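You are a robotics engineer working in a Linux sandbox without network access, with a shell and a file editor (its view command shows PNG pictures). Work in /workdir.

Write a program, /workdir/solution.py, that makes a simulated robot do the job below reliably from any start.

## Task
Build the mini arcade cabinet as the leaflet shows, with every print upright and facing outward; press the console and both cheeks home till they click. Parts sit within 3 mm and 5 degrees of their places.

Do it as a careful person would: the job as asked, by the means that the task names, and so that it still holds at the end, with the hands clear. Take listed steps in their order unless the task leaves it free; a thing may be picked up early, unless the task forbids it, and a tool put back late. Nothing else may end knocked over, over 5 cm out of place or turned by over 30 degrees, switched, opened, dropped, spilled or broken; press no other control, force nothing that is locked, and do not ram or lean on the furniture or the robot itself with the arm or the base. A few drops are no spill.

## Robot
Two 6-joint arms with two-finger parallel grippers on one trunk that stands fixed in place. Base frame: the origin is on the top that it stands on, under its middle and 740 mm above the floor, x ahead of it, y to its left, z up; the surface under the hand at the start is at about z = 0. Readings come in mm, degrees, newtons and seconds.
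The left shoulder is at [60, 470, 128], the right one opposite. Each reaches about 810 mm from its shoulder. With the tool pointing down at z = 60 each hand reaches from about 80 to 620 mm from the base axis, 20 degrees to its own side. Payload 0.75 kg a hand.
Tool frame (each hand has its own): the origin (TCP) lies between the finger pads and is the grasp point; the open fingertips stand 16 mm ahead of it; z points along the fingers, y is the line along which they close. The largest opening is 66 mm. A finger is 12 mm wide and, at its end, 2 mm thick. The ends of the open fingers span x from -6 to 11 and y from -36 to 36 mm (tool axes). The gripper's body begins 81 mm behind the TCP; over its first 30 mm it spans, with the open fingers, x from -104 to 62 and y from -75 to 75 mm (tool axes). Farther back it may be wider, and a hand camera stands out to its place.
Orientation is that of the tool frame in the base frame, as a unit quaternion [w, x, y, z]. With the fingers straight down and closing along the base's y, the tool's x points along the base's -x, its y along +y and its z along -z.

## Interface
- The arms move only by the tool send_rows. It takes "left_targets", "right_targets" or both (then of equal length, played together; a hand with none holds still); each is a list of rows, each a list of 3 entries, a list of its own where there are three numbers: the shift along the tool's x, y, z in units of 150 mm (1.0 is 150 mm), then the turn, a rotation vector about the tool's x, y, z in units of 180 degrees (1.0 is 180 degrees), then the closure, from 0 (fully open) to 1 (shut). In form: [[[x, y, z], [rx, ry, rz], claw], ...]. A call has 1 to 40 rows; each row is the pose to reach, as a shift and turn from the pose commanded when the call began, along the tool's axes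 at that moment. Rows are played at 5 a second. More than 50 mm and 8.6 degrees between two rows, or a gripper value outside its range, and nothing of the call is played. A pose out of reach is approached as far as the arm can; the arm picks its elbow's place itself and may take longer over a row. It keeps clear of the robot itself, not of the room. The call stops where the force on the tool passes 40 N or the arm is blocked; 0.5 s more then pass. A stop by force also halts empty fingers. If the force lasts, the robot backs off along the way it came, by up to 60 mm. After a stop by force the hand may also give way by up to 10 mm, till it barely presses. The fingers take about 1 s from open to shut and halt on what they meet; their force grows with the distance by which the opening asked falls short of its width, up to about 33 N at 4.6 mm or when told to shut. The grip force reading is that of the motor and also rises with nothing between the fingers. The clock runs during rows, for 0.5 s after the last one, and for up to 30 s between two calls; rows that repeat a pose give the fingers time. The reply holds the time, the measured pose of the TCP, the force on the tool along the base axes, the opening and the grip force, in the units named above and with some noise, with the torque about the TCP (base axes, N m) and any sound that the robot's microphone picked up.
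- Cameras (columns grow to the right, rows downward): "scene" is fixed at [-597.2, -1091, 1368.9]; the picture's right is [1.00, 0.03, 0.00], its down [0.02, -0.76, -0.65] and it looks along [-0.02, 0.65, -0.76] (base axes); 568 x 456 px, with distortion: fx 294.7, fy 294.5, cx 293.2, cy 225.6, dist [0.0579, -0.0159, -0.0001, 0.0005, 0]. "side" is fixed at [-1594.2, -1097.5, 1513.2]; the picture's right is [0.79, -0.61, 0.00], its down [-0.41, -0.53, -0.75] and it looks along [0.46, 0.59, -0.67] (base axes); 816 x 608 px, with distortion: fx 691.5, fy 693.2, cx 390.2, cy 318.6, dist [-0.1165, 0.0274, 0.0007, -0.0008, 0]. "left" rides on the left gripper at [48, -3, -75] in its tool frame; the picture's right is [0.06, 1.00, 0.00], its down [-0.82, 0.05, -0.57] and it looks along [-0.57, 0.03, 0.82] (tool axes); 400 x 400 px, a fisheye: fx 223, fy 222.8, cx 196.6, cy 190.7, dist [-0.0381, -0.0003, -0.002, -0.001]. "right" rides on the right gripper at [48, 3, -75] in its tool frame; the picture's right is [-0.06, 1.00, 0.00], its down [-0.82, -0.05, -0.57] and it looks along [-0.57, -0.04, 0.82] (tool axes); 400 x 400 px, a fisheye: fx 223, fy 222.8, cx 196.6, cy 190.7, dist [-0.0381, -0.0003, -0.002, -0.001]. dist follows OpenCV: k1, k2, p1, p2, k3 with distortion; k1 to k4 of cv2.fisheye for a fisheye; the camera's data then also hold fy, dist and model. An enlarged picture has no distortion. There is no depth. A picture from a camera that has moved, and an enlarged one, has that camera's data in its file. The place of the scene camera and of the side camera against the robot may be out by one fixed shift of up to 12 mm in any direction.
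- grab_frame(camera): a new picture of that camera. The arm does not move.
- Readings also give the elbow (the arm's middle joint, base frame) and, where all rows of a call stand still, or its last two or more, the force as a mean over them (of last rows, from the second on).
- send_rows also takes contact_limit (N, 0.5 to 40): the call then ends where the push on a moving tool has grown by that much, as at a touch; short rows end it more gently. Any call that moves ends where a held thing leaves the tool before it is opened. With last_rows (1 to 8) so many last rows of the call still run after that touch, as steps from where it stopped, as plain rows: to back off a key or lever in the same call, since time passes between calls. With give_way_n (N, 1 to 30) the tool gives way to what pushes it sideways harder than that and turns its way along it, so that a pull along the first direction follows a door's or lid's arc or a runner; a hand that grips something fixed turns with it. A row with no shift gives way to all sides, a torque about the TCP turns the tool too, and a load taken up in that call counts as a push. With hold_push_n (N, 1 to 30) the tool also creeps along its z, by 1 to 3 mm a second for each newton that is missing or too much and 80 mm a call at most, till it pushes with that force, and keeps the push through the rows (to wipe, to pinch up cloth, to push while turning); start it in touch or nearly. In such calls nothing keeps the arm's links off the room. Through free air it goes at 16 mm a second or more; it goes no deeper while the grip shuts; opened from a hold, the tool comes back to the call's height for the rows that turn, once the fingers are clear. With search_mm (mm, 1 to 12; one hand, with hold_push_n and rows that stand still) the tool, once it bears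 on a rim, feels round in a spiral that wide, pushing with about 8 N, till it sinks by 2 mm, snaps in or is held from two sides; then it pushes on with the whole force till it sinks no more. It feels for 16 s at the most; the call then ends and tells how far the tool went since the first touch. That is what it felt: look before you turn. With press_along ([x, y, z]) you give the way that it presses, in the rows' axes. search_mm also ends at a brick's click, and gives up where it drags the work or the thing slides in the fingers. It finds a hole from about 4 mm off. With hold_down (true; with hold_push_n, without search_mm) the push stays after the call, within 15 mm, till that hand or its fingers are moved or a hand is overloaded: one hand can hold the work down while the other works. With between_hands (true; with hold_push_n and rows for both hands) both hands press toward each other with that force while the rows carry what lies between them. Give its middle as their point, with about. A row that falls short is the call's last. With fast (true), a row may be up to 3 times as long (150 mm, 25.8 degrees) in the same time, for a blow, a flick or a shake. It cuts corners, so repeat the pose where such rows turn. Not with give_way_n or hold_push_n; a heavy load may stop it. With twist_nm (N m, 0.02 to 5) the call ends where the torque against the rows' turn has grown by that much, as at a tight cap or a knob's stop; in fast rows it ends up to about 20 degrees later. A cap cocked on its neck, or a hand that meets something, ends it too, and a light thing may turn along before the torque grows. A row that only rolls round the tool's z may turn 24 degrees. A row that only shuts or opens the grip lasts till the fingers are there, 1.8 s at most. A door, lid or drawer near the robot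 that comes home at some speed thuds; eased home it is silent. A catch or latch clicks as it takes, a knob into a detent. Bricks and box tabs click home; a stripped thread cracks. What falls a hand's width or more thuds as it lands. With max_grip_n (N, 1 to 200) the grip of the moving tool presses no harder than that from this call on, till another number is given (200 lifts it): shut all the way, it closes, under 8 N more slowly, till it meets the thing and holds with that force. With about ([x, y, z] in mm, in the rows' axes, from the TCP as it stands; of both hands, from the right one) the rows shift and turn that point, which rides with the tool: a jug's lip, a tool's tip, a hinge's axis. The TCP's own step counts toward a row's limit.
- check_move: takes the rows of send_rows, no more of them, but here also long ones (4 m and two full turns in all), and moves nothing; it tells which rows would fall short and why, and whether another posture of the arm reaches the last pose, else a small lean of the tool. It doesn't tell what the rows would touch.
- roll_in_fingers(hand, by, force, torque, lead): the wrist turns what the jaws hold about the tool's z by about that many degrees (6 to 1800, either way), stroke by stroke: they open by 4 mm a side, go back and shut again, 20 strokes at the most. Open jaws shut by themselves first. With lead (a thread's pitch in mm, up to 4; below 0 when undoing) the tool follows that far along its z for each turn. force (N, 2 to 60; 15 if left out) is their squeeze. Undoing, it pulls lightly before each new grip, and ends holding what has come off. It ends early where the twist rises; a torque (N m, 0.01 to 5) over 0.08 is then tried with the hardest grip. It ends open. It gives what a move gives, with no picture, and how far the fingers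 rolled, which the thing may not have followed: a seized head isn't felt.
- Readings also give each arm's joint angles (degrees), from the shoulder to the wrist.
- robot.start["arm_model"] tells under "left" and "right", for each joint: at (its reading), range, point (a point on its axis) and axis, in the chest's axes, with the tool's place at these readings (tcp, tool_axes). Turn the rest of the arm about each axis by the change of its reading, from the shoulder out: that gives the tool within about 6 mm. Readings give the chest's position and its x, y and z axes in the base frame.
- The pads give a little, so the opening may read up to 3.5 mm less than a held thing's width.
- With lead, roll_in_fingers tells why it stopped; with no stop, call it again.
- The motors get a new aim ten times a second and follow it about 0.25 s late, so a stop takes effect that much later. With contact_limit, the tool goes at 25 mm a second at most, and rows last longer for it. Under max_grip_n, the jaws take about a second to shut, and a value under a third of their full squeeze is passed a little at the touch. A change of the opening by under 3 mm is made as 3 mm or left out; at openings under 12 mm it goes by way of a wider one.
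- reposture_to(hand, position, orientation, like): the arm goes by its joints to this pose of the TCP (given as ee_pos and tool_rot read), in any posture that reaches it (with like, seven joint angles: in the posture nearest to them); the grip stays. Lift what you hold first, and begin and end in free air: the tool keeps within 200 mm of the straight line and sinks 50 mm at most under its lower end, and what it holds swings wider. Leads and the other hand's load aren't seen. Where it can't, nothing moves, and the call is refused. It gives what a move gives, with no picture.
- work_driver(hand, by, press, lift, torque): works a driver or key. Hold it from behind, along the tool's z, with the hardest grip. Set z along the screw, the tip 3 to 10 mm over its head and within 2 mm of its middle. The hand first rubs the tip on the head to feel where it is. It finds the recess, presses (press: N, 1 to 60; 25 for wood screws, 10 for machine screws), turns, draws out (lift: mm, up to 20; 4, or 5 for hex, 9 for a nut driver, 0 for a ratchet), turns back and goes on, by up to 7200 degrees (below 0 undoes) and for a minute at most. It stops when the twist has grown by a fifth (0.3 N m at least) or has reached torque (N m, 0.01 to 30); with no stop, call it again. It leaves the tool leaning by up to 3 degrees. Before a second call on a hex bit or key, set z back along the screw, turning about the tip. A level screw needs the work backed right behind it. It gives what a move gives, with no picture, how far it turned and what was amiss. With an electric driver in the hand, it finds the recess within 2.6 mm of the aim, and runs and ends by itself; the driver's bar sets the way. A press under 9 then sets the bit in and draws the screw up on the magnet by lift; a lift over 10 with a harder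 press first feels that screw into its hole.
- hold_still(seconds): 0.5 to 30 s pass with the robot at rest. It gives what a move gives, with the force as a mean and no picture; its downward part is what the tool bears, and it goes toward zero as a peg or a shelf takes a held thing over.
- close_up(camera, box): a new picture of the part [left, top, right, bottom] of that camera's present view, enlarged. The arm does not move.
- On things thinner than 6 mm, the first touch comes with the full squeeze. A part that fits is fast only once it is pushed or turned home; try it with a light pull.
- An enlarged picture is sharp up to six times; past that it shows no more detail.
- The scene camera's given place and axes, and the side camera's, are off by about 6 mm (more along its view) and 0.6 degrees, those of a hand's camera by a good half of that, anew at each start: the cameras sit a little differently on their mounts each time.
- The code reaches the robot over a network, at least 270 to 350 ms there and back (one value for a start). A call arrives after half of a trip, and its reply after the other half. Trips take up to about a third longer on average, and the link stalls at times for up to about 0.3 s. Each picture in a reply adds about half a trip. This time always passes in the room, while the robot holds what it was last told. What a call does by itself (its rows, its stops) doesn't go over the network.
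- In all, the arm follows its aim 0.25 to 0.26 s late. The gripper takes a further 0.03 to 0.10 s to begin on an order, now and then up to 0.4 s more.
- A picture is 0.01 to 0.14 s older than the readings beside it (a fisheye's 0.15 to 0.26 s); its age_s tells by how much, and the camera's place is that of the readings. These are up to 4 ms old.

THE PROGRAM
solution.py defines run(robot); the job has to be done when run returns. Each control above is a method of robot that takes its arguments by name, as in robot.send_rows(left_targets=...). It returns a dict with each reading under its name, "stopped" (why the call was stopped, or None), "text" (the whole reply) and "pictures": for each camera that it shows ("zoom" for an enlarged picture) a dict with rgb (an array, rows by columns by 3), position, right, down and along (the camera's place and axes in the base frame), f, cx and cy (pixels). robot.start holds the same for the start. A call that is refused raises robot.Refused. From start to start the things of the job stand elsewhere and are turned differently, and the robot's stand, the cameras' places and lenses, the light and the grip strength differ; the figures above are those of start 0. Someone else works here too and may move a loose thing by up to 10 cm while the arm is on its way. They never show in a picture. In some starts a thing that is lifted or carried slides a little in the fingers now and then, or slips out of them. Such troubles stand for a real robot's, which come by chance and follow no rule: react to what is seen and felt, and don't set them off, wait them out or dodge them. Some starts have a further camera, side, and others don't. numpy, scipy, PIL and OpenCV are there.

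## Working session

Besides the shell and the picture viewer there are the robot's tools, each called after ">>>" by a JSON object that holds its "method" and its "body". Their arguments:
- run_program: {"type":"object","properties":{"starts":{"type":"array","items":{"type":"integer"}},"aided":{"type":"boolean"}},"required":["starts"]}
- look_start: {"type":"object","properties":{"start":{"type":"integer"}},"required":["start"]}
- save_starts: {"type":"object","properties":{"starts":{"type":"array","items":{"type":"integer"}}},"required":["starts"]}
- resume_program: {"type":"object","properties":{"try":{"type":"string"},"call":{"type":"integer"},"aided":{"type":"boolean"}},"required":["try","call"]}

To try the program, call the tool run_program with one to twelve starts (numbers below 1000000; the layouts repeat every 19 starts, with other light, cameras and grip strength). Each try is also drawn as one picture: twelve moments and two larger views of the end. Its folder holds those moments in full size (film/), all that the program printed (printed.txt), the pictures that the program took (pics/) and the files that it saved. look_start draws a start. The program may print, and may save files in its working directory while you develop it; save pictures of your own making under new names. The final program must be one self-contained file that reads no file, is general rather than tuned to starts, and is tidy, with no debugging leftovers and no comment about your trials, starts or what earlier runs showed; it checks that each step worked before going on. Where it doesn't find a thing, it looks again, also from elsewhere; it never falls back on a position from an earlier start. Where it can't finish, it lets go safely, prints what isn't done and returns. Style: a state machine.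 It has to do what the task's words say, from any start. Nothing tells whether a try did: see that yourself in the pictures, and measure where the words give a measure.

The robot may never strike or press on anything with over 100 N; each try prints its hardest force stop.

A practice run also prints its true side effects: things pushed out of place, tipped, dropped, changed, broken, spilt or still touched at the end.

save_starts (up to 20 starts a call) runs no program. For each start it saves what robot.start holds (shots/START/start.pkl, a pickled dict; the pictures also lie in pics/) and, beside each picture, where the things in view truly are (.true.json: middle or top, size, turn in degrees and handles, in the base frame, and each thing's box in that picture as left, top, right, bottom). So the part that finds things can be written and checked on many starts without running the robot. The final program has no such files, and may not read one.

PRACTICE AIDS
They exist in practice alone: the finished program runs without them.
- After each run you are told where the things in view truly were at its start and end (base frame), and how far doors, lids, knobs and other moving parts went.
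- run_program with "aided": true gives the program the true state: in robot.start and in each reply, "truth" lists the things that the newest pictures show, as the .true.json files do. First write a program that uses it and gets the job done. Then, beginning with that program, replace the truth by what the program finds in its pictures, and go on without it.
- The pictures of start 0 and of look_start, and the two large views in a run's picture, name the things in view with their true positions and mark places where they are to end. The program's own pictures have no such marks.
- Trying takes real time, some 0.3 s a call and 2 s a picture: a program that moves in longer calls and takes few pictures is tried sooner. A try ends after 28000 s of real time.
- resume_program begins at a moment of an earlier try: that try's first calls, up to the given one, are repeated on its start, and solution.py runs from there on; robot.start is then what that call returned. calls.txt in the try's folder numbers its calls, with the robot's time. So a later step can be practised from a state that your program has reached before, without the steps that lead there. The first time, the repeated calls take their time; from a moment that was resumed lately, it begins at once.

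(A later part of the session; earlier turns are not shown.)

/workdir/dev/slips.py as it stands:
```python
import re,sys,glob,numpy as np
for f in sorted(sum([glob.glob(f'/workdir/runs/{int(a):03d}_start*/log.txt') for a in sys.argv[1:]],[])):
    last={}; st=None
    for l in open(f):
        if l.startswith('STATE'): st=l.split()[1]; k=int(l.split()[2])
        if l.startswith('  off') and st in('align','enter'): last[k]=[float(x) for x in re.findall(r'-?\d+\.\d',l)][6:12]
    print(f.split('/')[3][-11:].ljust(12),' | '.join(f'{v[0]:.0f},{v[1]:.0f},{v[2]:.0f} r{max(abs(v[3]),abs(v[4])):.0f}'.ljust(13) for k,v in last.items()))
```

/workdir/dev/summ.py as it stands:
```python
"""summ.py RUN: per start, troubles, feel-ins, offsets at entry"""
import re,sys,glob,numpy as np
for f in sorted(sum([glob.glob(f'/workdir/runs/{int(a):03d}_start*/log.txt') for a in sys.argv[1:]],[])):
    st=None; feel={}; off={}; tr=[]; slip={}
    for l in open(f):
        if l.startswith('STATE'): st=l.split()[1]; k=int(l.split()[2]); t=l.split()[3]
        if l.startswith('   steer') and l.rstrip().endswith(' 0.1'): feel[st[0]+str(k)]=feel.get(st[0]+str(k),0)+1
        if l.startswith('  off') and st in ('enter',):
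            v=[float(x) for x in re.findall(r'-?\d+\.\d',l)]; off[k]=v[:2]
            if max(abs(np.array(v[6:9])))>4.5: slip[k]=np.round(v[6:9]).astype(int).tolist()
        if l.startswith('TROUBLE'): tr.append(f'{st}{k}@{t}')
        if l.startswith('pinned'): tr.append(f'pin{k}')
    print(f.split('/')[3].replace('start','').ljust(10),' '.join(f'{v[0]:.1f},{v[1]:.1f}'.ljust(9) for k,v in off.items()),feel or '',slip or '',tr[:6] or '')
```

>>> {"method": "run_program", "body": {"starts": [30,27,20,21,22,23,24,25,29,33,34,35]}}

```text
start 30: the program ran to its end; ended at 897 s after 599 calls; force stops 0; side effects: none; picture: runs/015_start30/film.png
truly, at the start (base frame, mm): cabinet plinth middle [154.0, -60.0, 15.0], turned 154.0 degrees; battery pack middle [221.0, -266.0, 22.0], turned -81.0 degrees; service panel middle [157.0, 209.0, 74.0], turned -90.0 degrees; screen panel middle [113.0, 209.0, 49.0], turned -90.0 degrees; marquee roof middle [10.0, -266.0, 12.0], turned -86.0 degrees; control console middle [289.0, -255.0, 37.0], turned -81.0 degrees; yellow side cheek middle [228.0, 249.0, 80.0], turned -90.0 degrees; black side cheek middle [228.0, 169.0, 80.0], turned -90.0 degrees; mini cabinet leaflet middle [511.0, -4.0, 133.0], turned -105.0 degrees; panel rack middle [185.0, 209.0, 10.0], turned -90.0 degrees; cabinet parts tray middle [218.0, -267.0, 6.0], turned -81.0 degrees; yellow t-shirt middle [349.0, 467.0, 32.0], its own corners (two of the hem, then the upper outer ends) [[344.0, 546.0, 1.0], [353.0, 474.0, 1.0], [251.0, 418.0, 1.0], [426.0, 522.0, 1.0]], the middle of its top edge [327.0, 383.0, 5.0], 20% lying open
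truly, at the end (base frame, mm): cabinet plinth middle [183.0, 10.0, 15.0], turned -73.0 degrees; battery pack middle [206.0, 17.0, 37.0], turned 106.0 degrees; service panel middle [221.0, 22.0, 89.0], turned -73.0 degrees; screen panel middle [191.0, 12.0, 114.0], turned -73.0 degrees; marquee roof middle [202.0, 16.0, 163.0], turned -73.0 degrees; control console middle [163.0, 4.0, 52.0], turned -73.0 degrees; yellow side cheek middle [168.0, 51.0, 85.0], turned -73.0 degrees; black side cheek middle [193.0, -32.0, 85.0], turned -73.0 degrees; yellow t-shirt middle [349.0, 467.0, 32.0], its own corners (two of the hem, then the upper outer ends) [[344.0, 546.0, 1.0], [353.0, 474.0, 1.0], [251.0, 418.0, 1.0], [426.0, 522.0, 1.0]], the middle of its top edge [327.0, 383.0, 5.0], 20% lying open; cabinet parts tray middle [216.0, -269.0, 6.0], turned -81.0 degrees; panel rack middle [184.0, 214.0, 10.0], turned -90.0 degrees; yellow filament spool middle [630.0, 501.0, 90.0], turned -105.0 degrees; mini cabinet leaflet middle [511.0, -4.0, 133.0], turned -105.0 degrees; black filament spool middle [630.0, 505.0, 30.0], turned -65.0 degrees
In the state 'carry_over': the right arm was stopped: stopped in row 17 (right hand): the held thing left the tool; the commanded pose is now the measured one
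The cabinet is built.

start 27: the program ran to its end; ended at 920 s after 635 calls; force stops 0; side effects: none; picture: runs/015_start27/film.png
truly, at the start (base frame, mm): cabinet plinth middle [265.0, -25.0, 15.0], turned 8.0 degrees; battery pack middle [213.0, -316.0, 23.0], turned -111.0 degrees; service panel middle [175.0, 209.0, 74.0], turned -90.0 degrees; screen panel middle [131.0, 209.0, 49.0], turned -90.0 degrees; marquee roof middle [23.0, -262.0, 12.0], turned -108.0 degrees; control console middle [360.0, -205.0, 32.0], turned 63.0 degrees; yellow side cheek middle [246.0, 249.0, 80.0], turned -90.0 degrees; black side cheek middle [246.0, 169.0, 80.0], turned -90.0 degrees; panel rack middle [203.0, 209.0, 10.0], turned -90.0 degrees; yellow t-shirt middle [349.0, 467.0, 32.0], its own corners (two of the hem, then the upper outer ends) [[345.0, 546.0, 1.0], [353.0, 474.0, 1.0], [251.0, 418.0, 1.0], [426.0, 522.0, 1.0]], the middle of its top edge [327.0, 383.0, 5.0], 20% lying open; mini cabinet leaflet middle [523.0, -68.0, 133.0], turned -93.0 degrees; cabinet parts tray middle [200.0, -260.0, 6.0], turned -90.0 degrees; yellow filament spool middle [630.0, 501.0, 90.0], turned -105.0 degrees; black filament spool middle [630.0, 505.0, 30.0], turned -65.0 degrees
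truly, at the end (base frame, mm): cabinet plinth middle [199.0, 27.0, 15.0], turned -73.0 degrees; battery pack middle [222.0, 34.0, 37.0], turned 107.0 degrees; service panel middle [237.0, 39.0, 89.0], turned -73.0 degrees; screen panel middle [207.0, 29.0, 114.0], turned -73.0 degrees; marquee roof middle [218.0, 33.0, 163.0], turned -72.0 degrees; control console middle [179.0, 21.0, 52.0], turned -73.0 degrees; yellow side cheek middle [184.0, 67.0, 85.0], turned -73.0 degrees; black side cheek middle [209.0, -15.0, 85.0], turned -72.0 degrees; yellow t-shirt middle [350.0, 467.0, 32.0], its own corners (two of the hem, then the upper outer ends) [[345.0, 546.0, 1.0], [353.0, 474.0, 1.0], [251.0, 418.0, 1.0], [426.0, 522.0, 1.0]], the middle of its top edge [327.0, 383.0, 5.0], 20% lying open; cabinet parts tray middle [195.0, -263.0, 6.0], turned -81.0 degrees; panel rack middle [200.0, 214.0, 10.0], turned -90.0 degrees; mini cabinet leaflet middle [523.0, -68.0, 133.0], turned -93.0 degrees; yellow filament spool middle [630.0, 501.0, 90.0], turned -105.0 degrees; black filament spool middle [630.0, 505.0, 30.0], turned -65.0 degrees
In the state 'grasp': the console is no longer where it was seen
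The cabinet is built.

start 20: the program ran to its end; ended at 844 s after 582 calls; force stops 0; side effects: none; picture: runs/015_start20/film.png
truly, at the start (base frame, mm): cabinet plinth middle [185.0, -29.0, 15.0], turned -18.0 degrees; battery pack middle [204.0, -260.0, 22.0], turned -90.0 degrees; service panel middle [171.0, 193.0, 74.0], turned -96.0 degrees; screen panel middle [127.0, 198.0, 49.0], turned -96.0 degrees; marquee roof middle [134.0, -260.0, 17.0], turned -90.0 degrees; control console middle [272.0, -260.0, 37.0], turned -90.0 degrees; yellow side cheek middle [246.0, 225.0, 80.0], turned -96.0 degrees; black side cheek middle [237.0, 145.0, 80.0], turned -96.0 degrees; panel rack middle [198.0, 190.0, 10.0], turned -96.0 degrees; mini cabinet leaflet middle [520.0, -25.0, 133.0], turned -87.0 degrees; yellow t-shirt middle [349.0, 467.0, 32.0], its own corners (two of the hem, then the upper outer ends) [[344.0, 546.0, 1.0], [353.0, 474.0, 1.0], [251.0, 418.0, 1.0], [426.0, 522.0, 1.0]], the middle of its top edge [327.0, 383.0, 5.0], 20% lying open; cabinet parts tray middle [200.0, -260.0, 6.0], turned -90.0 degrees; yellow filament spool middle [630.0, 501.0, 90.0], turned -105.0 degrees; black filament spool middle [630.0, 505.0, 30.0], turned -65.0 degrees
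truly, at the end (base frame, mm): cabinet plinth middle [190.0, 9.0, 15.0], turned -75.0 degrees; battery pack middle [213.0, 15.0, 37.0], turned 105.0 degrees; service panel middle [228.0, 19.0, 89.0], turned -75.0 degrees; screen panel middle [198.0, 11.0, 114.0], turned -75.0 degrees; marquee roof middle [209.0, 14.0, 163.0], turned -75.0 degrees; control console middle [170.0, 4.0, 52.0], turned -75.0 degrees; yellow side cheek middle [177.0, 50.0, 85.0], turned -75.0 degrees; black side cheek middle [199.0, -33.0, 85.0], turned -75.0 degrees; yellow t-shirt middle [349.0, 467.0, 32.0], its own corners (two of the hem, then the upper outer ends) [[344.0, 546.0, 1.0], [353.0, 474.0, 1.0], [251.0, 418.0, 1.0], [426.0, 522.0, 1.0]], the middle of its top edge [327.0, 383.0, 5.0], 20% lying open; cabinet parts tray middle [199.0, -262.0, 6.0], turned -90.0 degrees; panel rack middle [197.0, 194.0, 10.0], turned -96.0 degrees; mini cabinet leaflet middle [520.0, -25.0, 133.0], turned -87.0 degrees; yellow filament spool middle [630.0, 501.0, 90.0], turned -105.0 degrees; black filament spool middle [630.0, 505.0, 30.0], turned -65.0 degrees
The cabinet is built.

start 21: the program ran to its end; ended at 866 s after 593 calls; force stops 0; side effects: none; picture: runs/015_start21/film.png
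truly, at the start (base frame, mm): cabinet plinth middle [255.0, 78.0, 15.0], turned 154.0 degrees; battery pack middle [204.0, -160.0, 22.0], turned -90.0 degrees; service panel middle [170.0, 280.0, 74.0], turned -81.0 degrees; screen panel middle [127.0, 273.0, 49.0], turned -81.0 degrees; marquee roof middle [134.0, -160.0, 17.0], turned -90.0 degrees; control console middle [272.0, -160.0, 37.0], turned -90.0 degrees; yellow side cheek middle [235.0, 330.0, 80.0], turned -81.0 degrees; black side cheek middle [247.0, 251.0, 80.0], turned -81.0 degrees; mug middle [640.0, -480.0, 48.0], turned -50.0 degrees; panel rack middle [198.0, 284.0, 10.0], turned -81.0 degrees; yellow t-shirt middle [349.0, 567.0, 32.0], its own corners (two of the hem, then the upper outer ends) [[345.0, 646.0, 1.0], [353.0, 574.0, 1.0], [251.0, 518.0, 1.0], [426.0, 622.0, 1.0]], the middle of its top edge [327.0, 483.0, 5.0], 20% lying open; cabinet parts tray middle [200.0, -160.0, 6.0], turned -90.0 degrees; mini cabinet leaflet middle [501.0, 61.0, 133.0], turned -99.0 degrees
truly, at the end (base frame, mm): cabinet plinth middle [193.0, 39.0, 15.0], turned -77.0 degrees; battery pack middle [216.0, 44.0, 37.0], turned -77.0 degrees; service panel middle [232.0, 48.0, 89.0], turned -77.0 degrees; screen panel middle [202.0, 41.0, 114.0], turned -77.0 degrees; marquee roof middle [212.0, 43.0, 163.0], turned -77.0 degrees; control console middle [173.0, 34.0, 52.0], turned -77.0 degrees; yellow side cheek middle [181.0, 80.0, 85.0], turned -77.0 degrees; black side cheek middle [200.0, -3.0, 85.0], turned -78.0 degrees; panel rack middle [195.0, 288.0, 10.0], turned -81.0 degrees; cabinet parts tray middle [200.0, -162.0, 6.0], turned -90.0 degrees; yellow t-shirt middle [349.0, 567.0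, 32.0], its own corners (two of the hem, then the upper outer ends) [[345.0, 646.0, 1.0], [353.0, 574.0, 1.0], [251.0, 518.0, 1.0], [426.0, 622.0, 1.0]], the middle of its top edge [327.0, 483.0, 5.0], 20% lying open; mini cabinet leaflet middle [501.0, 61.0, 133.0], turned -99.0 degrees; mug middle [640.0, -480.0, 48.0], turned -50.0 degrees
In the state 'grasp': the roof is no longer where it was seen
The cabinet is built.

start 22: the program ran to its end; ended at 820 s after 555 calls; force stops 0; side effects: none; picture: runs/015_start22/film.png
truly, at the start (base frame, mm): cabinet plinth middle [216.0, -28.0, 15.0], turned -162.0 degrees; battery pack middle [225.0, -288.0, 22.0], turned -89.0 degrees; service panel middle [173.0, 189.0, 74.0], turned -86.0 degrees; screen panel middle [129.0, 186.0, 49.0], turned -86.0 degrees; marquee roof middle [48.0, -211.0, 12.0], turned -109.0 degrees; control console middle [293.0, -287.0, 37.0], turned -89.0 degrees; yellow side cheek middle [241.0, 233.0, 80.0], turned -86.0 degrees; black side cheek middle [246.0, 153.0, 80.0], turned -86.0 degrees; mini cabinet leaflet middle [509.0, 1.0, 133.0], turned -99.0 degrees; panel rack middle [201.0, 191.0, 10.0], turned -86.0 degrees; cabinet parts tray middle [221.0, -288.0, 6.0], turned -89.0 degrees; yellow t-shirt middle [349.0, 467.0, 32.0], its own corners (two of the hem, then the upper outer ends) [[344.0, 546.0, 1.0], [353.0, 474.0, 1.0], [251.0, 418.0, 1.0], [426.0, 522.0, 1.0]], the middle of its top edge [327.0, 383.0, 5.0], 20% lying open; yellow filament spool middle [630.0, 501.0, 90.0], turned -105.0 degrees
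truly, at the end (base frame, mm): cabinet plinth middle [190.0, 5.0, 15.0], turned -76.0 degrees; battery pack middle [213.0, 12.0, 37.0], turned 104.0 degrees; service panel middle [228.0, 15.0, 89.0], turned -76.0 degrees; screen panel middle [199.0, 7.0, 114.0], turned -76.0 degrees; marquee roof middle [209.0, 10.0, 163.0], turned -75.0 degrees; control console middle [170.0, 0.0, 52.0], turned -75.0 degrees; yellow side cheek middle [177.0, 47.0, 85.0], turned -76.0 degrees; black side cheek middle [198.0, -37.0, 85.0], turned -75.0 degrees; yellow t-shirt middle [349.0, 467.0, 32.0], its own corners (two of the hem, then the upper outer ends) [[344.0, 546.0, 1.0], [353.0, 474.0, 1.0], [251.0, 418.0, 1.0], [426.0, 522.0, 1.0]], the middle of its top edge [327.0, 383.0, 5.0], 20% lying open; cabinet parts tray middle [220.0, -290.0, 6.0], turned -88.0 degrees; panel rack middle [199.0, 195.0, 10.0], turned -87.0 degrees; yellow filament spool middle [630.0, 501.0, 90.0], turned -105.0 degrees; mini cabinet leaflet middle [509.0, 1.0, 133.0], turned -99.0 degrees; black filament spool middle [630.0, 505.0, 30.0], turned -65.0 degrees
The cabinet is built.

start 23: the program ran to its end; ended at 815 s after 578 calls; force stops 0; side effects: none; picture: runs/015_start23/film.png
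truly, at the start (base frame, mm): cabinet plinth middle [267.0, 11.0, 15.0], turned 177.0 degrees; battery pack middle [235.0, -214.0, 22.0], turned -78.0 degrees; service panel middle [167.0, 233.0, 74.0], turned -91.0 degrees; screen panel middle [123.0, 234.0, 49.0], turned -91.0 degrees; marquee roof middle [31.0, -180.0, 12.0], turned 109.0 degrees; control console middle [302.0, -199.0, 37.0], turned -78.0 degrees; yellow side cheek middle [239.0, 271.0, 80.0], turned -91.0 degrees; black side cheek middle [237.0, 191.0, 80.0], turned -91.0 degrees; mini cabinet leaflet middle [535.0, 40.0, 133.0], turned -96.0 degrees; yellow t-shirt middle [349.0, 517.0, 32.0], its own corners (two of the hem, then the upper outer ends) [[344.0, 596.0, 1.0], [353.0, 524.0, 1.0], [251.0, 468.0, 1.0], [426.0, 572.0, 1.0]], the middle of its top edge [327.0, 433.0, 5.0], 20% lying open; cabinet parts tray middle [231.0, -215.0, 6.0], turned -78.0 degrees; panel rack middle [195.0, 232.0, 10.0], turned -91.0 degrees; yellow filament spool middle [630.0, 551.0, 90.0], turned -105.0 degrees; black filament spool middle [630.0, 555.0, 30.0], turned -65.0 degrees
truly, at the end (base frame, mm): cabinet plinth middle [197.0, 51.0, 15.0], turned -76.0 degrees; service panel middle [236.0, 60.0, 89.0], turned -76.0 degrees; screen panel middle [206.0, 53.0, 114.0], turned -76.0 degrees; marquee roof middle [216.0, 55.0, 163.0], turned -76.0 degrees; control console middle [177.0, 46.0, 52.0], turned -76.0 degrees; yellow side cheek middle [184.0, 92.0, 85.0], turned -76.0 degrees; black side cheek middle [205.0, 9.0, 85.0], turned -76.0 degrees; cabinet parts tray middle [230.0, -216.0, 6.0], turned -78.0 degrees; yellow t-shirt middle [349.0, 517.0, 32.0], its own corners (two of the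 hem, then the upper outer ends) [[344.0, 596.0, 1.0], [353.0, 524.0, 1.0], [251.0, 468.0, 1.0], [426.0, 572.0, 1.0]], the middle of its top edge [327.0, 433.0, 5.0], 20% lying open; panel rack middle [193.0, 236.0, 10.0], turned -92.0 degrees; mini cabinet leaflet middle [535.0, 40.0, 133.0], turned -96.0 degrees; yellow filament spool middle [630.0, 551.0, 90.0], turned -105.0 degrees; mug middle [640.0, -530.0, 48.0], turned -50.0 degrees
The cabinet is built.

start 24: the program ran to its end; ended at 894 s after 591 calls; force stops 0; side effects: none; picture: runs/015_start24/film.png
truly, at the start (base frame, mm): cabinet plinth middle [236.0, 5.0, 15.0], turned 18.0 degrees; battery pack middle [204.0, -260.0, 22.0], turned -90.0 degrees; service panel middle [172.0, 200.0, 74.0], turned -90.0 degrees; screen panel middle [128.0, 200.0, 49.0], turned -90.0 degrees; marquee roof middle [134.0, -260.0, 17.0], turned -90.0 degrees; control console middle [272.0, -260.0, 37.0], turned -90.0 degrees; yellow side cheek middle [243.0, 240.0, 80.0], turned -90.0 degrees; black side cheek middle [243.0, 160.0, 80.0], turned -90.0 degrees; mini cabinet leaflet middle [537.0, -47.0, 133.0], turned -82.0 degrees; cabinet parts tray middle [200.0, -260.0, 6.0], turned -90.0 degrees; panel rack middle [200.0, 200.0, 10.0], turned -90.0 degrees; yellow t-shirt middle [349.0, 467.0, 32.0], its own corners (two of the hem, then the upper outer ends) [[345.0, 546.0, 1.0], [353.0, 474.0, 1.0], [251.0, 418.0, 1.0], [426.0, 522.0, 1.0]], the middle of its top edge [327.0, 383.0, 5.0], 20% lying open
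truly, at the end (base frame, mm): cabinet plinth middle [191.0, 4.0, 15.0], turned -77.0 degrees; battery pack middle [214.0, 10.0, 37.0], turned 103.0 degrees; service panel middle [230.0, 13.0, 89.0], turned -77.0 degrees; screen panel middle [200.0, 6.0, 114.0], turned -77.0 degrees; marquee roof middle [210.0, 8.0, 163.0], turned -76.0 degrees; control console middle [172.0, -1.0, 52.0], turned -77.0 degrees; yellow side cheek middle [179.0, 45.0, 85.0], turned -77.0 degrees; black side cheek middle [199.0, -38.0, 85.0], turned -76.0 degrees; yellow t-shirt middle [350.0, 467.0, 32.0], its own corners (two of the hem, then the upper outer ends) [[345.0, 546.0, 1.0], [353.0, 474.0, 1.0], [251.0, 418.0, 1.0], [426.0, 522.0, 1.0]], the middle of its top edge [327.0, 383.0, 5.0], 20% lying open; cabinet parts tray middle [200.0, -262.0, 6.0], turned -90.0 degrees; panel rack middle [197.0, 207.0, 10.0], turned -90.0 degrees; yellow filament spool middle [630.0, 501.0, 90.0], turned -105.0 degrees; mini cabinet leaflet middle [537.0, -47.0, 133.0], turned -82.0 degrees; black filament spool middle [630.0, 505.0, 30.0], turned -65.0 degrees
The cabinet is built.

start 25: the program ran to its end; ended at 870 s after 607 calls; force stops 0; side effects: none; picture: runs/015_start25/film.png
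truly, at the start (base frame, mm): cabinet plinth middle [163.0, -6.0, 15.0], turned 156.0 degrees; battery pack middle [204.0, -260.0, 22.0], turned -90.0 degrees; service panel middle [162.0, 197.0, 74.0], turned -86.0 degrees; screen panel middle [118.0, 195.0, 49.0], turned -86.0 degrees; marquee roof middle [134.0, -260.0, 17.0], turned -90.0 degrees; control console middle [272.0, -260.0, 37.0], turned -90.0 degrees; yellow side cheek middle [230.0, 242.0, 80.0], turned -86.0 degrees; black side cheek middle [235.0, 162.0, 80.0], turned -86.0 degrees; mini cabinet leaflet middle [491.0, -44.0, 133.0], turned -74.0 degrees; panel rack middle [190.0, 199.0, 10.0], turned -86.0 degrees; cabinet parts tray middle [200.0, -260.0, 6.0], turned -90.0 degrees; yellow t-shirt middle [349.0, 467.0, 32.0], its own corners (two of the hem, then the upper outer ends) [[344.0, 546.0, 1.0], [353.0, 474.0, 1.0], [251.0, 418.0, 1.0], [426.0, 522.0, 1.0]], the middle of its top edge [327.0, 383.0, 5.0], 20% lying open; yellow filament spool middle [630.0, 501.0, 90.0], turned -105.0 degrees; black filament spool middle [630.0, 505.0, 30.0], turned -65.0 degrees
truly, at the end (base frame, mm): cabinet plinth middle [194.0, 6.0, 15.0], turned -76.0 degrees; battery pack middle [217.0, 12.0, 37.0], turned -76.0 degrees; service panel middle [233.0, 16.0, 89.0], turned -76.0 degrees; screen panel middle [203.0, 8.0, 114.0], turned -76.0 degrees; marquee roof middle [213.0, 11.0, 163.0], turned -75.0 degrees; control console middle [174.0, 1.0, 52.0], turned -76.0 degrees; yellow side cheek middle [181.0, 47.0, 85.0], turned -76.0 degrees; black side cheek middle [202.0, -36.0, 85.0], turned -76.0 degrees; yellow t-shirt middle [349.0, 467.0, 32.0], its own corners (two of the hem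, then the upper outer ends) [[344.0, 546.0, 1.0], [353.0, 474.0, 1.0], [251.0, 418.0, 1.0], [426.0, 522.0, 1.0]], the middle of its top edge [327.0, 383.0, 5.0], 20% lying open; cabinet parts tray middle [199.0, -262.0, 6.0], turned -90.0 degrees; panel rack middle [187.0, 204.0, 10.0], turned -87.0 degrees; mini cabinet leaflet middle [491.0, -44.0, 133.0], turned -74.0 degrees; yellow filament spool middle [630.0, 501.0, 90.0], turned -105.0 degrees; black filament spool middle [630.0, 505.0, 30.0], turned -65.0 degrees
In the state 'grasp': the plinth is no longer under the hand
The cabinet is built.

start 29: the program ran to its end; ended at 806 s after 570 calls; force stops 0; side effects: none; picture: runs/015_start29/film.png
truly, at the start (base frame, mm): cabinet plinth middle [173.0, -39.0, 15.0], turned -100.0 degrees; battery pack middle [204.0, -260.0, 22.0], turned -90.0 degrees; service panel middle [169.0, 166.0, 74.0], turned -81.0 degrees; screen panel middle [126.0, 159.0, 49.0], turned -81.0 degrees; marquee roof middle [134.0, -260.0, 17.0], turned -90.0 degrees; control console middle [32.0, -235.0, 32.0], turned -4.0 degrees; yellow side cheek middle [233.0, 217.0, 80.0], turned -81.0 degrees; black side cheek middle [245.0, 138.0, 80.0], turned -81.0 degrees; mini cabinet leaflet middle [519.0, -47.0, 133.0], turned -76.0 degrees; panel rack middle [197.0, 170.0, 10.0], turned -81.0 degrees; cabinet parts tray middle [200.0, -260.0, 6.0], turned -90.0 degrees; yellow t-shirt middle [349.0, 467.0, 32.0], its own corners (two of the hem, then the upper outer ends) [[344.0, 546.0, 1.0], [353.0, 474.0, 1.0], [251.0, 418.0, 1.0], [426.0, 522.0, 1.0]], the middle of its top edge [327.0, 383.0, 5.0], 20% lying open
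truly, at the end (base frame, mm): cabinet plinth middle [190.0, 2.0, 15.0], turned -76.0 degrees; battery pack middle [213.0, 8.0, 37.0], turned 104.0 degrees; service panel middle [228.0, 12.0, 89.0], turned -76.0 degrees; screen panel middle [199.0, 5.0, 114.0], turned -76.0 degrees; marquee roof middle [209.0, 7.0, 163.0], turned -76.0 degrees; control console middle [170.0, -3.0, 52.0], turned -76.0 degrees; yellow side cheek middle [177.0, 43.0, 85.0], turned -76.0 degrees; black side cheek middle [198.0, -40.0, 85.0], turned -76.0 degrees; yellow t-shirt middle [349.0, 467.0, 32.0], its own corners (two of the hem, then the upper outer ends) [[344.0, 546.0, 1.0], [353.0, 474.0, 1.0], [251.0, 418.0, 1.0], [426.0, 522.0, 1.0]], the middle of its top edge [327.0, 383.0, 5.0], 20% lying open; cabinet parts tray middle [199.0, -262.0, 6.0], turned -90.0 degrees; panel rack middle [195.0, 175.0, 10.0], turned -81.0 degrees; mini cabinet leaflet middle [519.0, -47.0, 133.0], turned -76.0 degrees; yellow filament spool middle [630.0, 501.0, 90.0], turned -105.0 degrees; black filament spool middle [630.0, 505.0, 30.0], turned -65.0 degrees
The cabinet is built.

start 33: the program ran to its end; ended at 851 s after 576 calls; force stops 0; side effects: none; picture: runs/015_start33/film.png
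truly, at the start (base frame, mm): cabinet plinth middle [202.0, -17.0, 15.0], turned -92.0 degrees; battery pack middle [233.0, -231.0, 22.0], turned 21.0 degrees; service panel middle [172.0, 201.0, 74.0], turned -85.0 degrees; screen panel middle [128.0, 197.0, 49.0], turned -85.0 degrees; marquee roof middle [23.0, -213.0, 12.0], turned 8.0 degrees; control console middle [296.0, -286.0, 37.0], turned -98.0 degrees; yellow side cheek middle [239.0, 248.0, 80.0], turned -85.0 degrees; black side cheek middle [247.0, 168.0, 80.0], turned -85.0 degrees; yellow t-shirt middle [349.0, 467.0, 32.0], its own corners (two of the hem, then the upper outer ends) [[345.0, 546.0, 1.0], [353.0, 474.0, 1.0], [251.0, 418.0, 1.0], [426.0, 522.0, 1.0]], the middle of its top edge [327.0, 383.0, 5.0], 20% lying open; mini cabinet leaflet middle [515.0, -70.0, 133.0], turned -73.0 degrees; yellow filament spool middle [630.0, 501.0, 90.0], turned -105.0 degrees; cabinet parts tray middle [225.0, -277.0, 6.0], turned -98.0 degrees; panel rack middle [200.0, 204.0, 10.0], turned -85.0 degrees; black filament spool middle [630.0, 505.0, 30.0], turned -65.0 degrees
truly, at the end (base frame, mm): cabinet plinth middle [193.0, 20.0, 15.0], turned -75.0 degrees; battery pack middle [217.0, 27.0, 37.0], turned 104.0 degrees; service panel middle [232.0, 30.0, 89.0], turned -75.0 degrees; screen panel middle [202.0, 22.0, 114.0], turned -75.0 degrees; marquee roof middle [212.0, 25.0, 163.0], turned -75.0 degrees; control console middle [174.0, 15.0, 52.0], turned -75.0 degrees; yellow side cheek middle [180.0, 61.0, 85.0], turned -76.0 degrees; black side cheek middle [202.0, -22.0, 85.0], turned -75.0 degrees; yellow t-shirt middle [349.0, 467.0, 32.0], its own corners (two of the hem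, then the upper outer ends) [[345.0, 546.0, 1.0], [353.0, 474.0, 1.0], [251.0, 418.0, 1.0], [426.0, 522.0, 1.0]], the middle of its top edge [327.0, 383.0, 5.0], 20% lying open; cabinet parts tray middle [225.0, -277.0, 6.0], turned -98.0 degrees; panel rack middle [198.0, 208.0, 10.0], turned -85.0 degrees; mini cabinet leaflet middle [515.0, -70.0, 133.0], turned -73.0 degrees; yellow filament spool middle [630.0, 501.0, 90.0], turned -105.0 degrees; black filament spool middle [630.0, 505.0, 30.0], turned -65.0 degrees
The cabinet is built.

start 34: the program ran to its end; ended at 831 s after 595 calls; force stops 0; side effects: none; picture: runs/015_start34/film.png
truly, at the start (base frame, mm): cabinet plinth middle [174.0, 9.0, 15.0], turned -40.0 degrees; battery pack middle [204.0, -210.0, 22.0], turned -90.0 degrees; service panel middle [172.0, 250.0, 74.0], turned -90.0 degrees; screen panel middle [128.0, 250.0, 49.0], turned -90.0 degrees; marquee roof middle [134.0, -210.0, 17.0], turned -90.0 degrees; control console middle [272.0, -210.0, 37.0], turned -90.0 degrees; yellow side cheek middle [243.0, 290.0, 80.0], turned -90.0 degrees; black side cheek middle [243.0, 210.0, 80.0], turned -90.0 degrees; yellow t-shirt middle [349.0, 517.0, 32.0], its own corners (two of the hem, then the upper outer ends) [[344.0, 596.0, 1.0], [353.0, 524.0, 1.0], [251.0, 468.0, 1.0], [426.0, 572.0, 1.0]], the middle of its top edge [327.0, 433.0, 5.0], 20% lying open; panel rack middle [200.0, 250.0, 10.0], turned -90.0 degrees; mini cabinet leaflet middle [549.0, 15.0, 133.0], turned -102.0 degrees; cabinet parts tray middle [200.0, -210.0, 6.0], turned -90.0 degrees; yellow filament spool middle [630.0, 551.0, 90.0], turned -105.0 degrees; black filament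 spool middle [630.0, 555.0, 30.0], turned -65.0 degrees
truly, at the end (base frame, mm): cabinet plinth middle [194.0, 57.0, 15.0], turned -76.0 degrees; battery pack middle [217.0, 63.0, 37.0], turned -76.0 degrees; service panel middle [233.0, 67.0, 89.0], turned -76.0 degrees; screen panel middle [203.0, 59.0, 114.0], turned -76.0 degrees; marquee roof middle [213.0, 62.0, 163.0], turned -76.0 degrees; control console middle [174.0, 53.0, 52.0], turned -76.0 degrees; yellow side cheek middle [182.0, 99.0, 85.0], turned -76.0 degrees; black side cheek middle [202.0, 15.0, 85.0], turned -77.0 degrees; panel rack middle [196.0, 256.0, 10.0], turned -90.0 degrees; yellow t-shirt middle [349.0, 517.0, 32.0], its own corners (two of the hem, then the upper outer ends) [[344.0, 596.0, 1.0], [353.0, 524.0, 1.0], [251.0, 468.0, 1.0], [426.0, 572.0, 1.0]], the middle of its top edge [327.0, 433.0, 5.0], 20% lying open; cabinet parts tray middle [200.0, -212.0, 6.0], turned -90.0 degrees; yellow filament spool middle [630.0, 551.0, 90.0], turned -105.0 degrees; mini cabinet leaflet middle [549.0, 15.0, 133.0], turned -102.0 degrees; mug middle [640.0, -530.0, 48.0], turned -50.0 degrees
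The cabinet is built.

start 35: the program ran to its end; ended at 844 s after 601 calls; force stops 0; side effects: none; picture: runs/015_start35/film.png
truly, at the start (base frame, mm): cabinet plinth middle [200.0, -36.0, 15.0], turned 2.0 degrees; battery pack middle [204.0, -260.0, 22.0], turned -90.0 degrees; service panel middle [162.0, 175.0, 74.0], turned -84.0 degrees; screen panel middle [119.0, 171.0, 49.0], turned -84.0 degrees; marquee roof middle [134.0, -260.0, 17.0], turned -90.0 degrees; control console middle [272.0, -260.0, 37.0], turned -90.0 degrees; yellow side cheek middle [229.0, 222.0, 80.0], turned -84.0 degrees; black side cheek middle [237.0, 143.0, 80.0], turned -84.0 degrees; panel rack middle [190.0, 178.0, 10.0], turned -84.0 degrees; mini cabinet leaflet middle [492.0, -76.0, 133.0], turned -86.0 degrees; cabinet parts tray middle [200.0, -260.0, 6.0], turned -90.0 degrees; yellow t-shirt middle [349.0, 467.0, 32.0], its own corners (two of the hem, then the upper outer ends) [[344.0, 546.0, 1.0], [353.0, 474.0, 1.0], [251.0, 418.0, 1.0], [426.0, 522.0, 1.0]], the middle of its top edge [327.0, 383.0, 5.0], 20% lying open
truly, at the end (base frame, mm): cabinet plinth middle [196.0, 6.0, 15.0], turned -85.0 degrees; battery pack middle [220.0, 8.0, 37.0], turned 95.0 degrees; service panel middle [236.0, 10.0, 89.0], turned -85.0 degrees; screen panel middle [205.0, 6.0, 114.0], turned -85.0 degrees; marquee roof middle [215.0, 7.0, 163.0], turned -85.0 degrees; control console middle [176.0, 4.0, 52.0], turned -85.0 degrees; yellow side cheek middle [190.0, 48.0, 85.0], turned -85.0 degrees; black side cheek middle [197.0, -37.0, 85.0], turned -85.0 degrees; yellow t-shirt middle [349.0, 467.0, 32.0], its own corners (two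 of the hem, then the upper outer ends) [[344.0, 546.0, 1.0], [353.0, 474.0, 1.0], [251.0, 418.0, 1.0], [426.0, 522.0, 1.0]], the middle of its top edge [327.0, 383.0, 5.0], 20% lying open; cabinet parts tray middle [199.0, -261.0, 6.0], turned -90.0 degrees; panel rack middle [188.0, 183.0, 10.0], turned -84.0 degrees; mini cabinet leaflet middle [492.0, -76.0, 133.0], turned -86.0 degrees; yellow filament spool middle [630.0, 501.0, 90.0], turned -105.0 degrees; black filament spool middle [630.0, 505.0, 30.0], turned -65.0 degrees
In the state 'lift': the right arm was stopped: stopped in row 7 (right hand): the held thing left the tool; the commanded pose is now the measured one
The cabinet is built.
```

```bash
cd /workdir; rm -rf dev/src_v3; cp -r src dev/src_v3; python dev/summ.py 15; python dev/slips.py 15;  for s in 30 35 27 21 25; do echo "== $s"; grep -vE "^   (steer|settle|press)" runs/015_start$s/log.txt | grep -B7 -A12 "^TROUBLE" | cut -c1-140 | grep -v "view\|way"; done; grep -h "^lifted" runs/015_*/log.txt | tr '\n' ';'
```

```text
015_20     0.7,0.1   -0.1,0.3  0.9,0.7   0.8,1.2   -0.2,0.5  -0.7,0.7  -0.4,-0.8   
015_21     0.7,-0.4  -0.5,-0.6 0.5,0.4   0.8,-0.6  -0.3,-0.0 -0.8,-0.3 -0.1,-0.3 {'e1': 1}  ['grasp7@762.8']
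015_22     0.6,-0.4  -0.1,0.4  0.6,0.1   0.4,0.7   -0.4,0.3  -0.5,-0.0 -0.1,-0.2 {'e1': 1} {3: [0, 0, -6], 6: [-6, 0, -10]} 
015_23     0.6,-0.7  -0.2,0.1  1.2,0.3   0.7,-0.9  -0.5,0.4  0.6,-0.1  0.2,-0.6    
015_24     0.8,0.2   -0.7,0.5  0.9,0.2   0.8,0.7   -0.4,0.3  0.1,-0.0  0.6,0.1   {'e2': 14} {4: [0, 0, 6]} 
015_25     0.6,0.0   -0.5,0.5  1.0,0.6   0.6,-0.6  -0.7,-0.2 0.7,0.0   0.1,-0.3  {'e1': 2, 'e5': 17} {4: [0, -2, 5]} ['grasp0@95.5']
015_27     0.4,0.0   -1.1,-0.5 1.4,0.9   0.7,-0.8  -0.5,0.3  0.0,-0.2  0.7,-1.3  {'e7': 13} {4: [1, -2, 6]} ['pin1', 'grasp2@294.9']
015_29     0.6,0.1   -0.5,0.3  0.7,0.3   0.3,0.5   -0.5,-0.1 0.1,0.0   -0.0,-0.7 {'e2': 3}  
015_30     0.6,-0.6  -0.5,0.5  1.0,0.8   0.8,1.0   -0.2,0.2  -0.1,0.7  -0.2,-0.9  {5: [-4, 0, -7], 6: [-6, 1, 0]} ['carry_over0@134.4']
015_33     1.0,0.3   -0.0,0.1  0.8,0.7   1.2,-0.5  0.1,0.3   -0.1,-0.3 -0.6,0.6    
015_34     0.8,-0.6  -0.2,0.1  1.2,0.5   1.2,-0.8  -1.1,0.0  -0.7,-0.2 -0.1,-0.3 {'e1': 1} {7: [-4, 0, -5]} 
015_35     1.0,-0.5  -0.6,0.4  1.3,0.9   1.4,1.3   -0.2,0.2  -0.3,0.3  -0.4,0.4  {'e1': 2}  ['lift7@748.7']
015_start20  -2,0,-2 r1    | 0,0,0 r0      | 1,1,2 r0      | 1,2,2 r1      | -1,0,3 r0     | 1,0,2 r1      | -1,-0,0 r0   
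015_start21  -0,-0,-1 r1   | -0,0,-0 r0    | -0,-0,-3 r0   | 1,1,2 r1      | 1,0,0 r0      | 0,-0,0 r1     | -0,-0,-1 r1  
015_start22  1,-0,0 r1     | -1,0,-0 r0    | 0,0,-6 r0     | 1,1,2 r0      | 0,1,-1 r0     | -6,-0,-10 r4  | -1,0,-0 r0   
015_start23  -0,-0,-1 r1   | -0,-0,0 r1    | 1,2,1 r1      | 0,-1,1 r0     | 2,1,2 r1      | 2,-0,3 r1     | 1,-0,0 r0    
015_start24  1,0,-0 r1     | 0,-0,1 r0     | 1,1,2 r0      | 0,0,6 r0      | 1,1,3 r1      | 2,-0,3 r1     | -0,0,-1 r0   
015_start25  -1,0,-0 r0    | -0,0,1 r0     | 1,2,2 r0      | 0,-2,5 r0     | -2,0,-2 r1    | 0,-0,2 r0     | -1,0,-0 r0   
015_start27  0,0,-0 r1     | -0,-0,2 r0    | 1,-0,2 r0     | 1,-2,6 r0     | 0,0,3 r1      | 2,-0,2 r1     | -0,-0,-0 r0  
015_start29  1,0,0 r0      | 0,0,1 r1      | 0,0,2 r0      | 1,1,2 r0      | -0,0,-0 r0    | 1,-0,1 r1     | 0,-0,-1 r0   
015_start30  1,-0,-0 r1    | 1,0,1 r0      | 1,1,0 r1      | 2,0,2 r1      | -4,0,-7 r2    | -6,1,-0 r4    | 0,-0,-3 r0   
015_start33  1,0,1 r0      | -0,0,2 r0     | 1,2,2 r1      | 1,-1,2 r0     | 0,0,1 r0      | 1,-0,1 r1     | -0,0,-0 r0   
015_start34  -0,-1,0 r1    | 0,0,-0 r0     | 1,2,1 r1      | 1,-1,0 r0     | -0,0,1 r0     | 2,-0,2 r1     | -4,-0,-5 r2  
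015_start35  1,-0,-1 r0    | -1,0,0 r0     | 1,0,1 r1      | 3,1,3 r2      | -1,0,-0 r0    | -0,0,-0 r0    | -1,0,-0 r0   
== 30
  pic 20 r plinth:0.90(0.8,0.4)
  pic 21 r plinth:0.89(0.4,0.2)
gripped plinth 21.4 33.0 [-0.5 -0.0 -0.7  0.2 -0.0  0.0]
STATE lift 0 132.0
STATE carry_over 0 134.4
   !! 139.1 ['stopped in row 17 (right hand): the held thing left the tool; the commanded pose is now the measured one']
TROUBLE the right arm was stopped: stopped in row 17 (right hand): the held thing left the tool; the commanded pose is now the measured one
STATE recover 0 139.1
STATE find 0 143.9
  identify plinth ['0.86/0.74', '0.68/0.52']
  pic 22 l plinth:0.86(8.5,168.4)
site [180.0  10.0] -76.0 [15.0 15.0 15.0 15.0 15.0 11.1 14.5 13.5] 38.5
  option ('right', 21.6, 0.0, 15, [14.0, 21.0, 14.0])
STATE grasp 0 152.2
  pic 23 r plinth:0.88(0.7,0.2)
  pic 24 r plinth:0.86(0.4,0.1)
== 35
STATE grasp 7 731.4
  pic 88 r roof:0.99(0.9,0.2)
  pic 89 r roof:0.98(0.5,0.2)
gripped roof 58.3 33.3 [-0.2  0.1 -0.1  0.1  0.1  0.2]
STATE lift 7 748.7
  pic 90 r tray:0.76(3.3,0.5)
   !! 752.0 ['stopped in row 7 (right hand): the held thing left the tool; the commanded pose is now the measured one']
TROUBLE the right arm was stopped: stopped in row 7 (right hand): the held thing left the tool; the commanded pose is now the measured one
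STATE recover 7 752.0
STATE find 7 756.3
  identify roof ['0.94/0.91', '0.65/0.62']
  pic 91 r roof:0.94(3.3,180.0)
  option ('right', 58.6, 0.0, 15, [8.0, 19.0, 10.0])
STATE grasp 7 761.1
  pic 92 r roof:0.97(1.4,0.2)
  pic 93 r roof:0.85(0.2,0.2)
gripped roof 58.3 32.7 [-0.0  0.2  0.1 -0.1 -0.4  0.1]
== 27
  identify console ['0.97/0.91', '0.24/-0.06']
  pic 35 r console:0.97(0.7,179.8)
  option ('right', 44, 0.0, 15, [13.0, 21.0, -2.0])
STATE grasp 2 294.9
  pic 36 r console:0.02(0.0,0.0)
TROUBLE the console is no longer where it was seen
STATE recover 2 300.7
STATE find 2 304.8
  identify console ['0.07/-0.47', '0.08/-0.39']
  pic 37 r console:0.08(0.0,0.0)
  recognise console [(1.61, 359, -154)]
  identify console ['0.89/0.82', '0.21/-0.10']
  pic 38 r console:0.89(0.5,180.0)
  identify console ['0.95/0.87', '0.25/-0.03']
  pic 39 r console:0.95(0.4,180.0)
  option ('right', 44, 0.0, 15, [13.0, 21.0, -2.0])
== 21
  identify roof ['0.96/0.93', '0.66/0.63']
  pic 87 r roof:0.96(2.6,179.9)
  option ('right', 58.6, 3.9, 15, [7.0, 19.0, 10.0])
STATE grasp 7 762.8
  pic 88 r roof:0.31(10.0,1.3)
   ignored ['roof']
TROUBLE the roof is no longer where it was seen
STATE recover 7 767.3
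STATE find 7 771.4
  identify roof ['0.70/0.66', '0.51/0.46']
  pic 89 r roof:0.70(12.1,178.9)
  option ('right', 58.6, 2.6999999999999997, 13, [-1.0, 18.0, 10.0])
STATE grasp 7 775.2
  pic 90 r roof:0.97(23.6,3.0)
   surprise roof [17.8 13.5  7.9  3.3  0.1 -0.4]
  pic 91 r roof:0.96(0.4,0.1)
gripped roof 58.2 32.3 [-0.6 -1.5 -0.5 -0.1  0.2  0.1]
== 25
  identify plinth ['0.82/0.71', '0.68/0.54']
  pic 17 r plinth:0.82(0.4,179.9)
site [195.0   5.0] -76.0 [15.0 15.0 15.0 15.0 13.8 13.7 14.5 15.0] 37.2
  option ('right', 21.6, 0.0, 15, [14.0, 21.0, 14.0])
STATE grasp 0 95.5
  pic 18 r plinth:0.89(0.7,0.1)
  pic 19 r plinth:0.15(0.0,0.0)
TROUBLE the plinth is no longer under the hand
STATE recover 0 102.2
STATE find 0 107.1
  identify plinth ['0.15/-0.03', '0.17/-0.02']
  pic 20 r plinth:0.17(0.0,0.0)
  recognise plinth [(1.69, 255, -40), (1.57, 256, -40), (1.56, 255, -40), (1.43, 256, -40)]
  identify plinth ['0.85/0.67', '0.69/0.48', '0.69/0.48', '0.85/0.67', '0.85/0.67', '0.68/0.48']
  pic 21 r plinth:0.85(2.1,180.0)
  identify plinth ['0.84/0.70', '0.69/0.51']
  pic 22 r plinth:0.84(1.4,180.0)
site [195.0   5.0] -76.0 [15.0 15.0 15.0 15.0 13.9 13.7 14.5 15.0] 36.9
lifted 81.4 73.1 -4.9;lifted 81.2 80.8 -5.0;lifted 75.5 88.0 -4.8;lifted 73.7 79.8 -3.7;lifted 80.0 78.1 -6.5;lifted 81.7 72.7 -5.1;lifted 73.3 55.3 -4.7;lifted 84.3 67.6 -4.0;lifted 80.9 79.8 -3.5;lifted 79.9 77.5 -4.6;lifted 75.4 67.4 -4.9;lifted 75.4 60.9 -5.5;lifted 76.6 79.4 -5.6;lifted 78.2 85.0 -5.7;lifted 83.5 83.8 -5.0;lifted 75.9 87.3 -4.5;lifted 83.6 0.0 -5.9;lifted 76.2 68.9 -5.6;lifted 73.4 82.5 -4.4;lifted 83.3 90.9 -4.6;lifted 85.2 86.7 -5.2;lifted 76.6 77.4 -5.2;lifted 79.1 79.7 -5.8;lifted 74.0 70.6 -4.8;lifted 76.3 68.9 -4.8;lifted 80.7 78.4 -4.6;lifted 82.1 82.3 -4.9;lifted 72.6 86.9 -5.2;
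```

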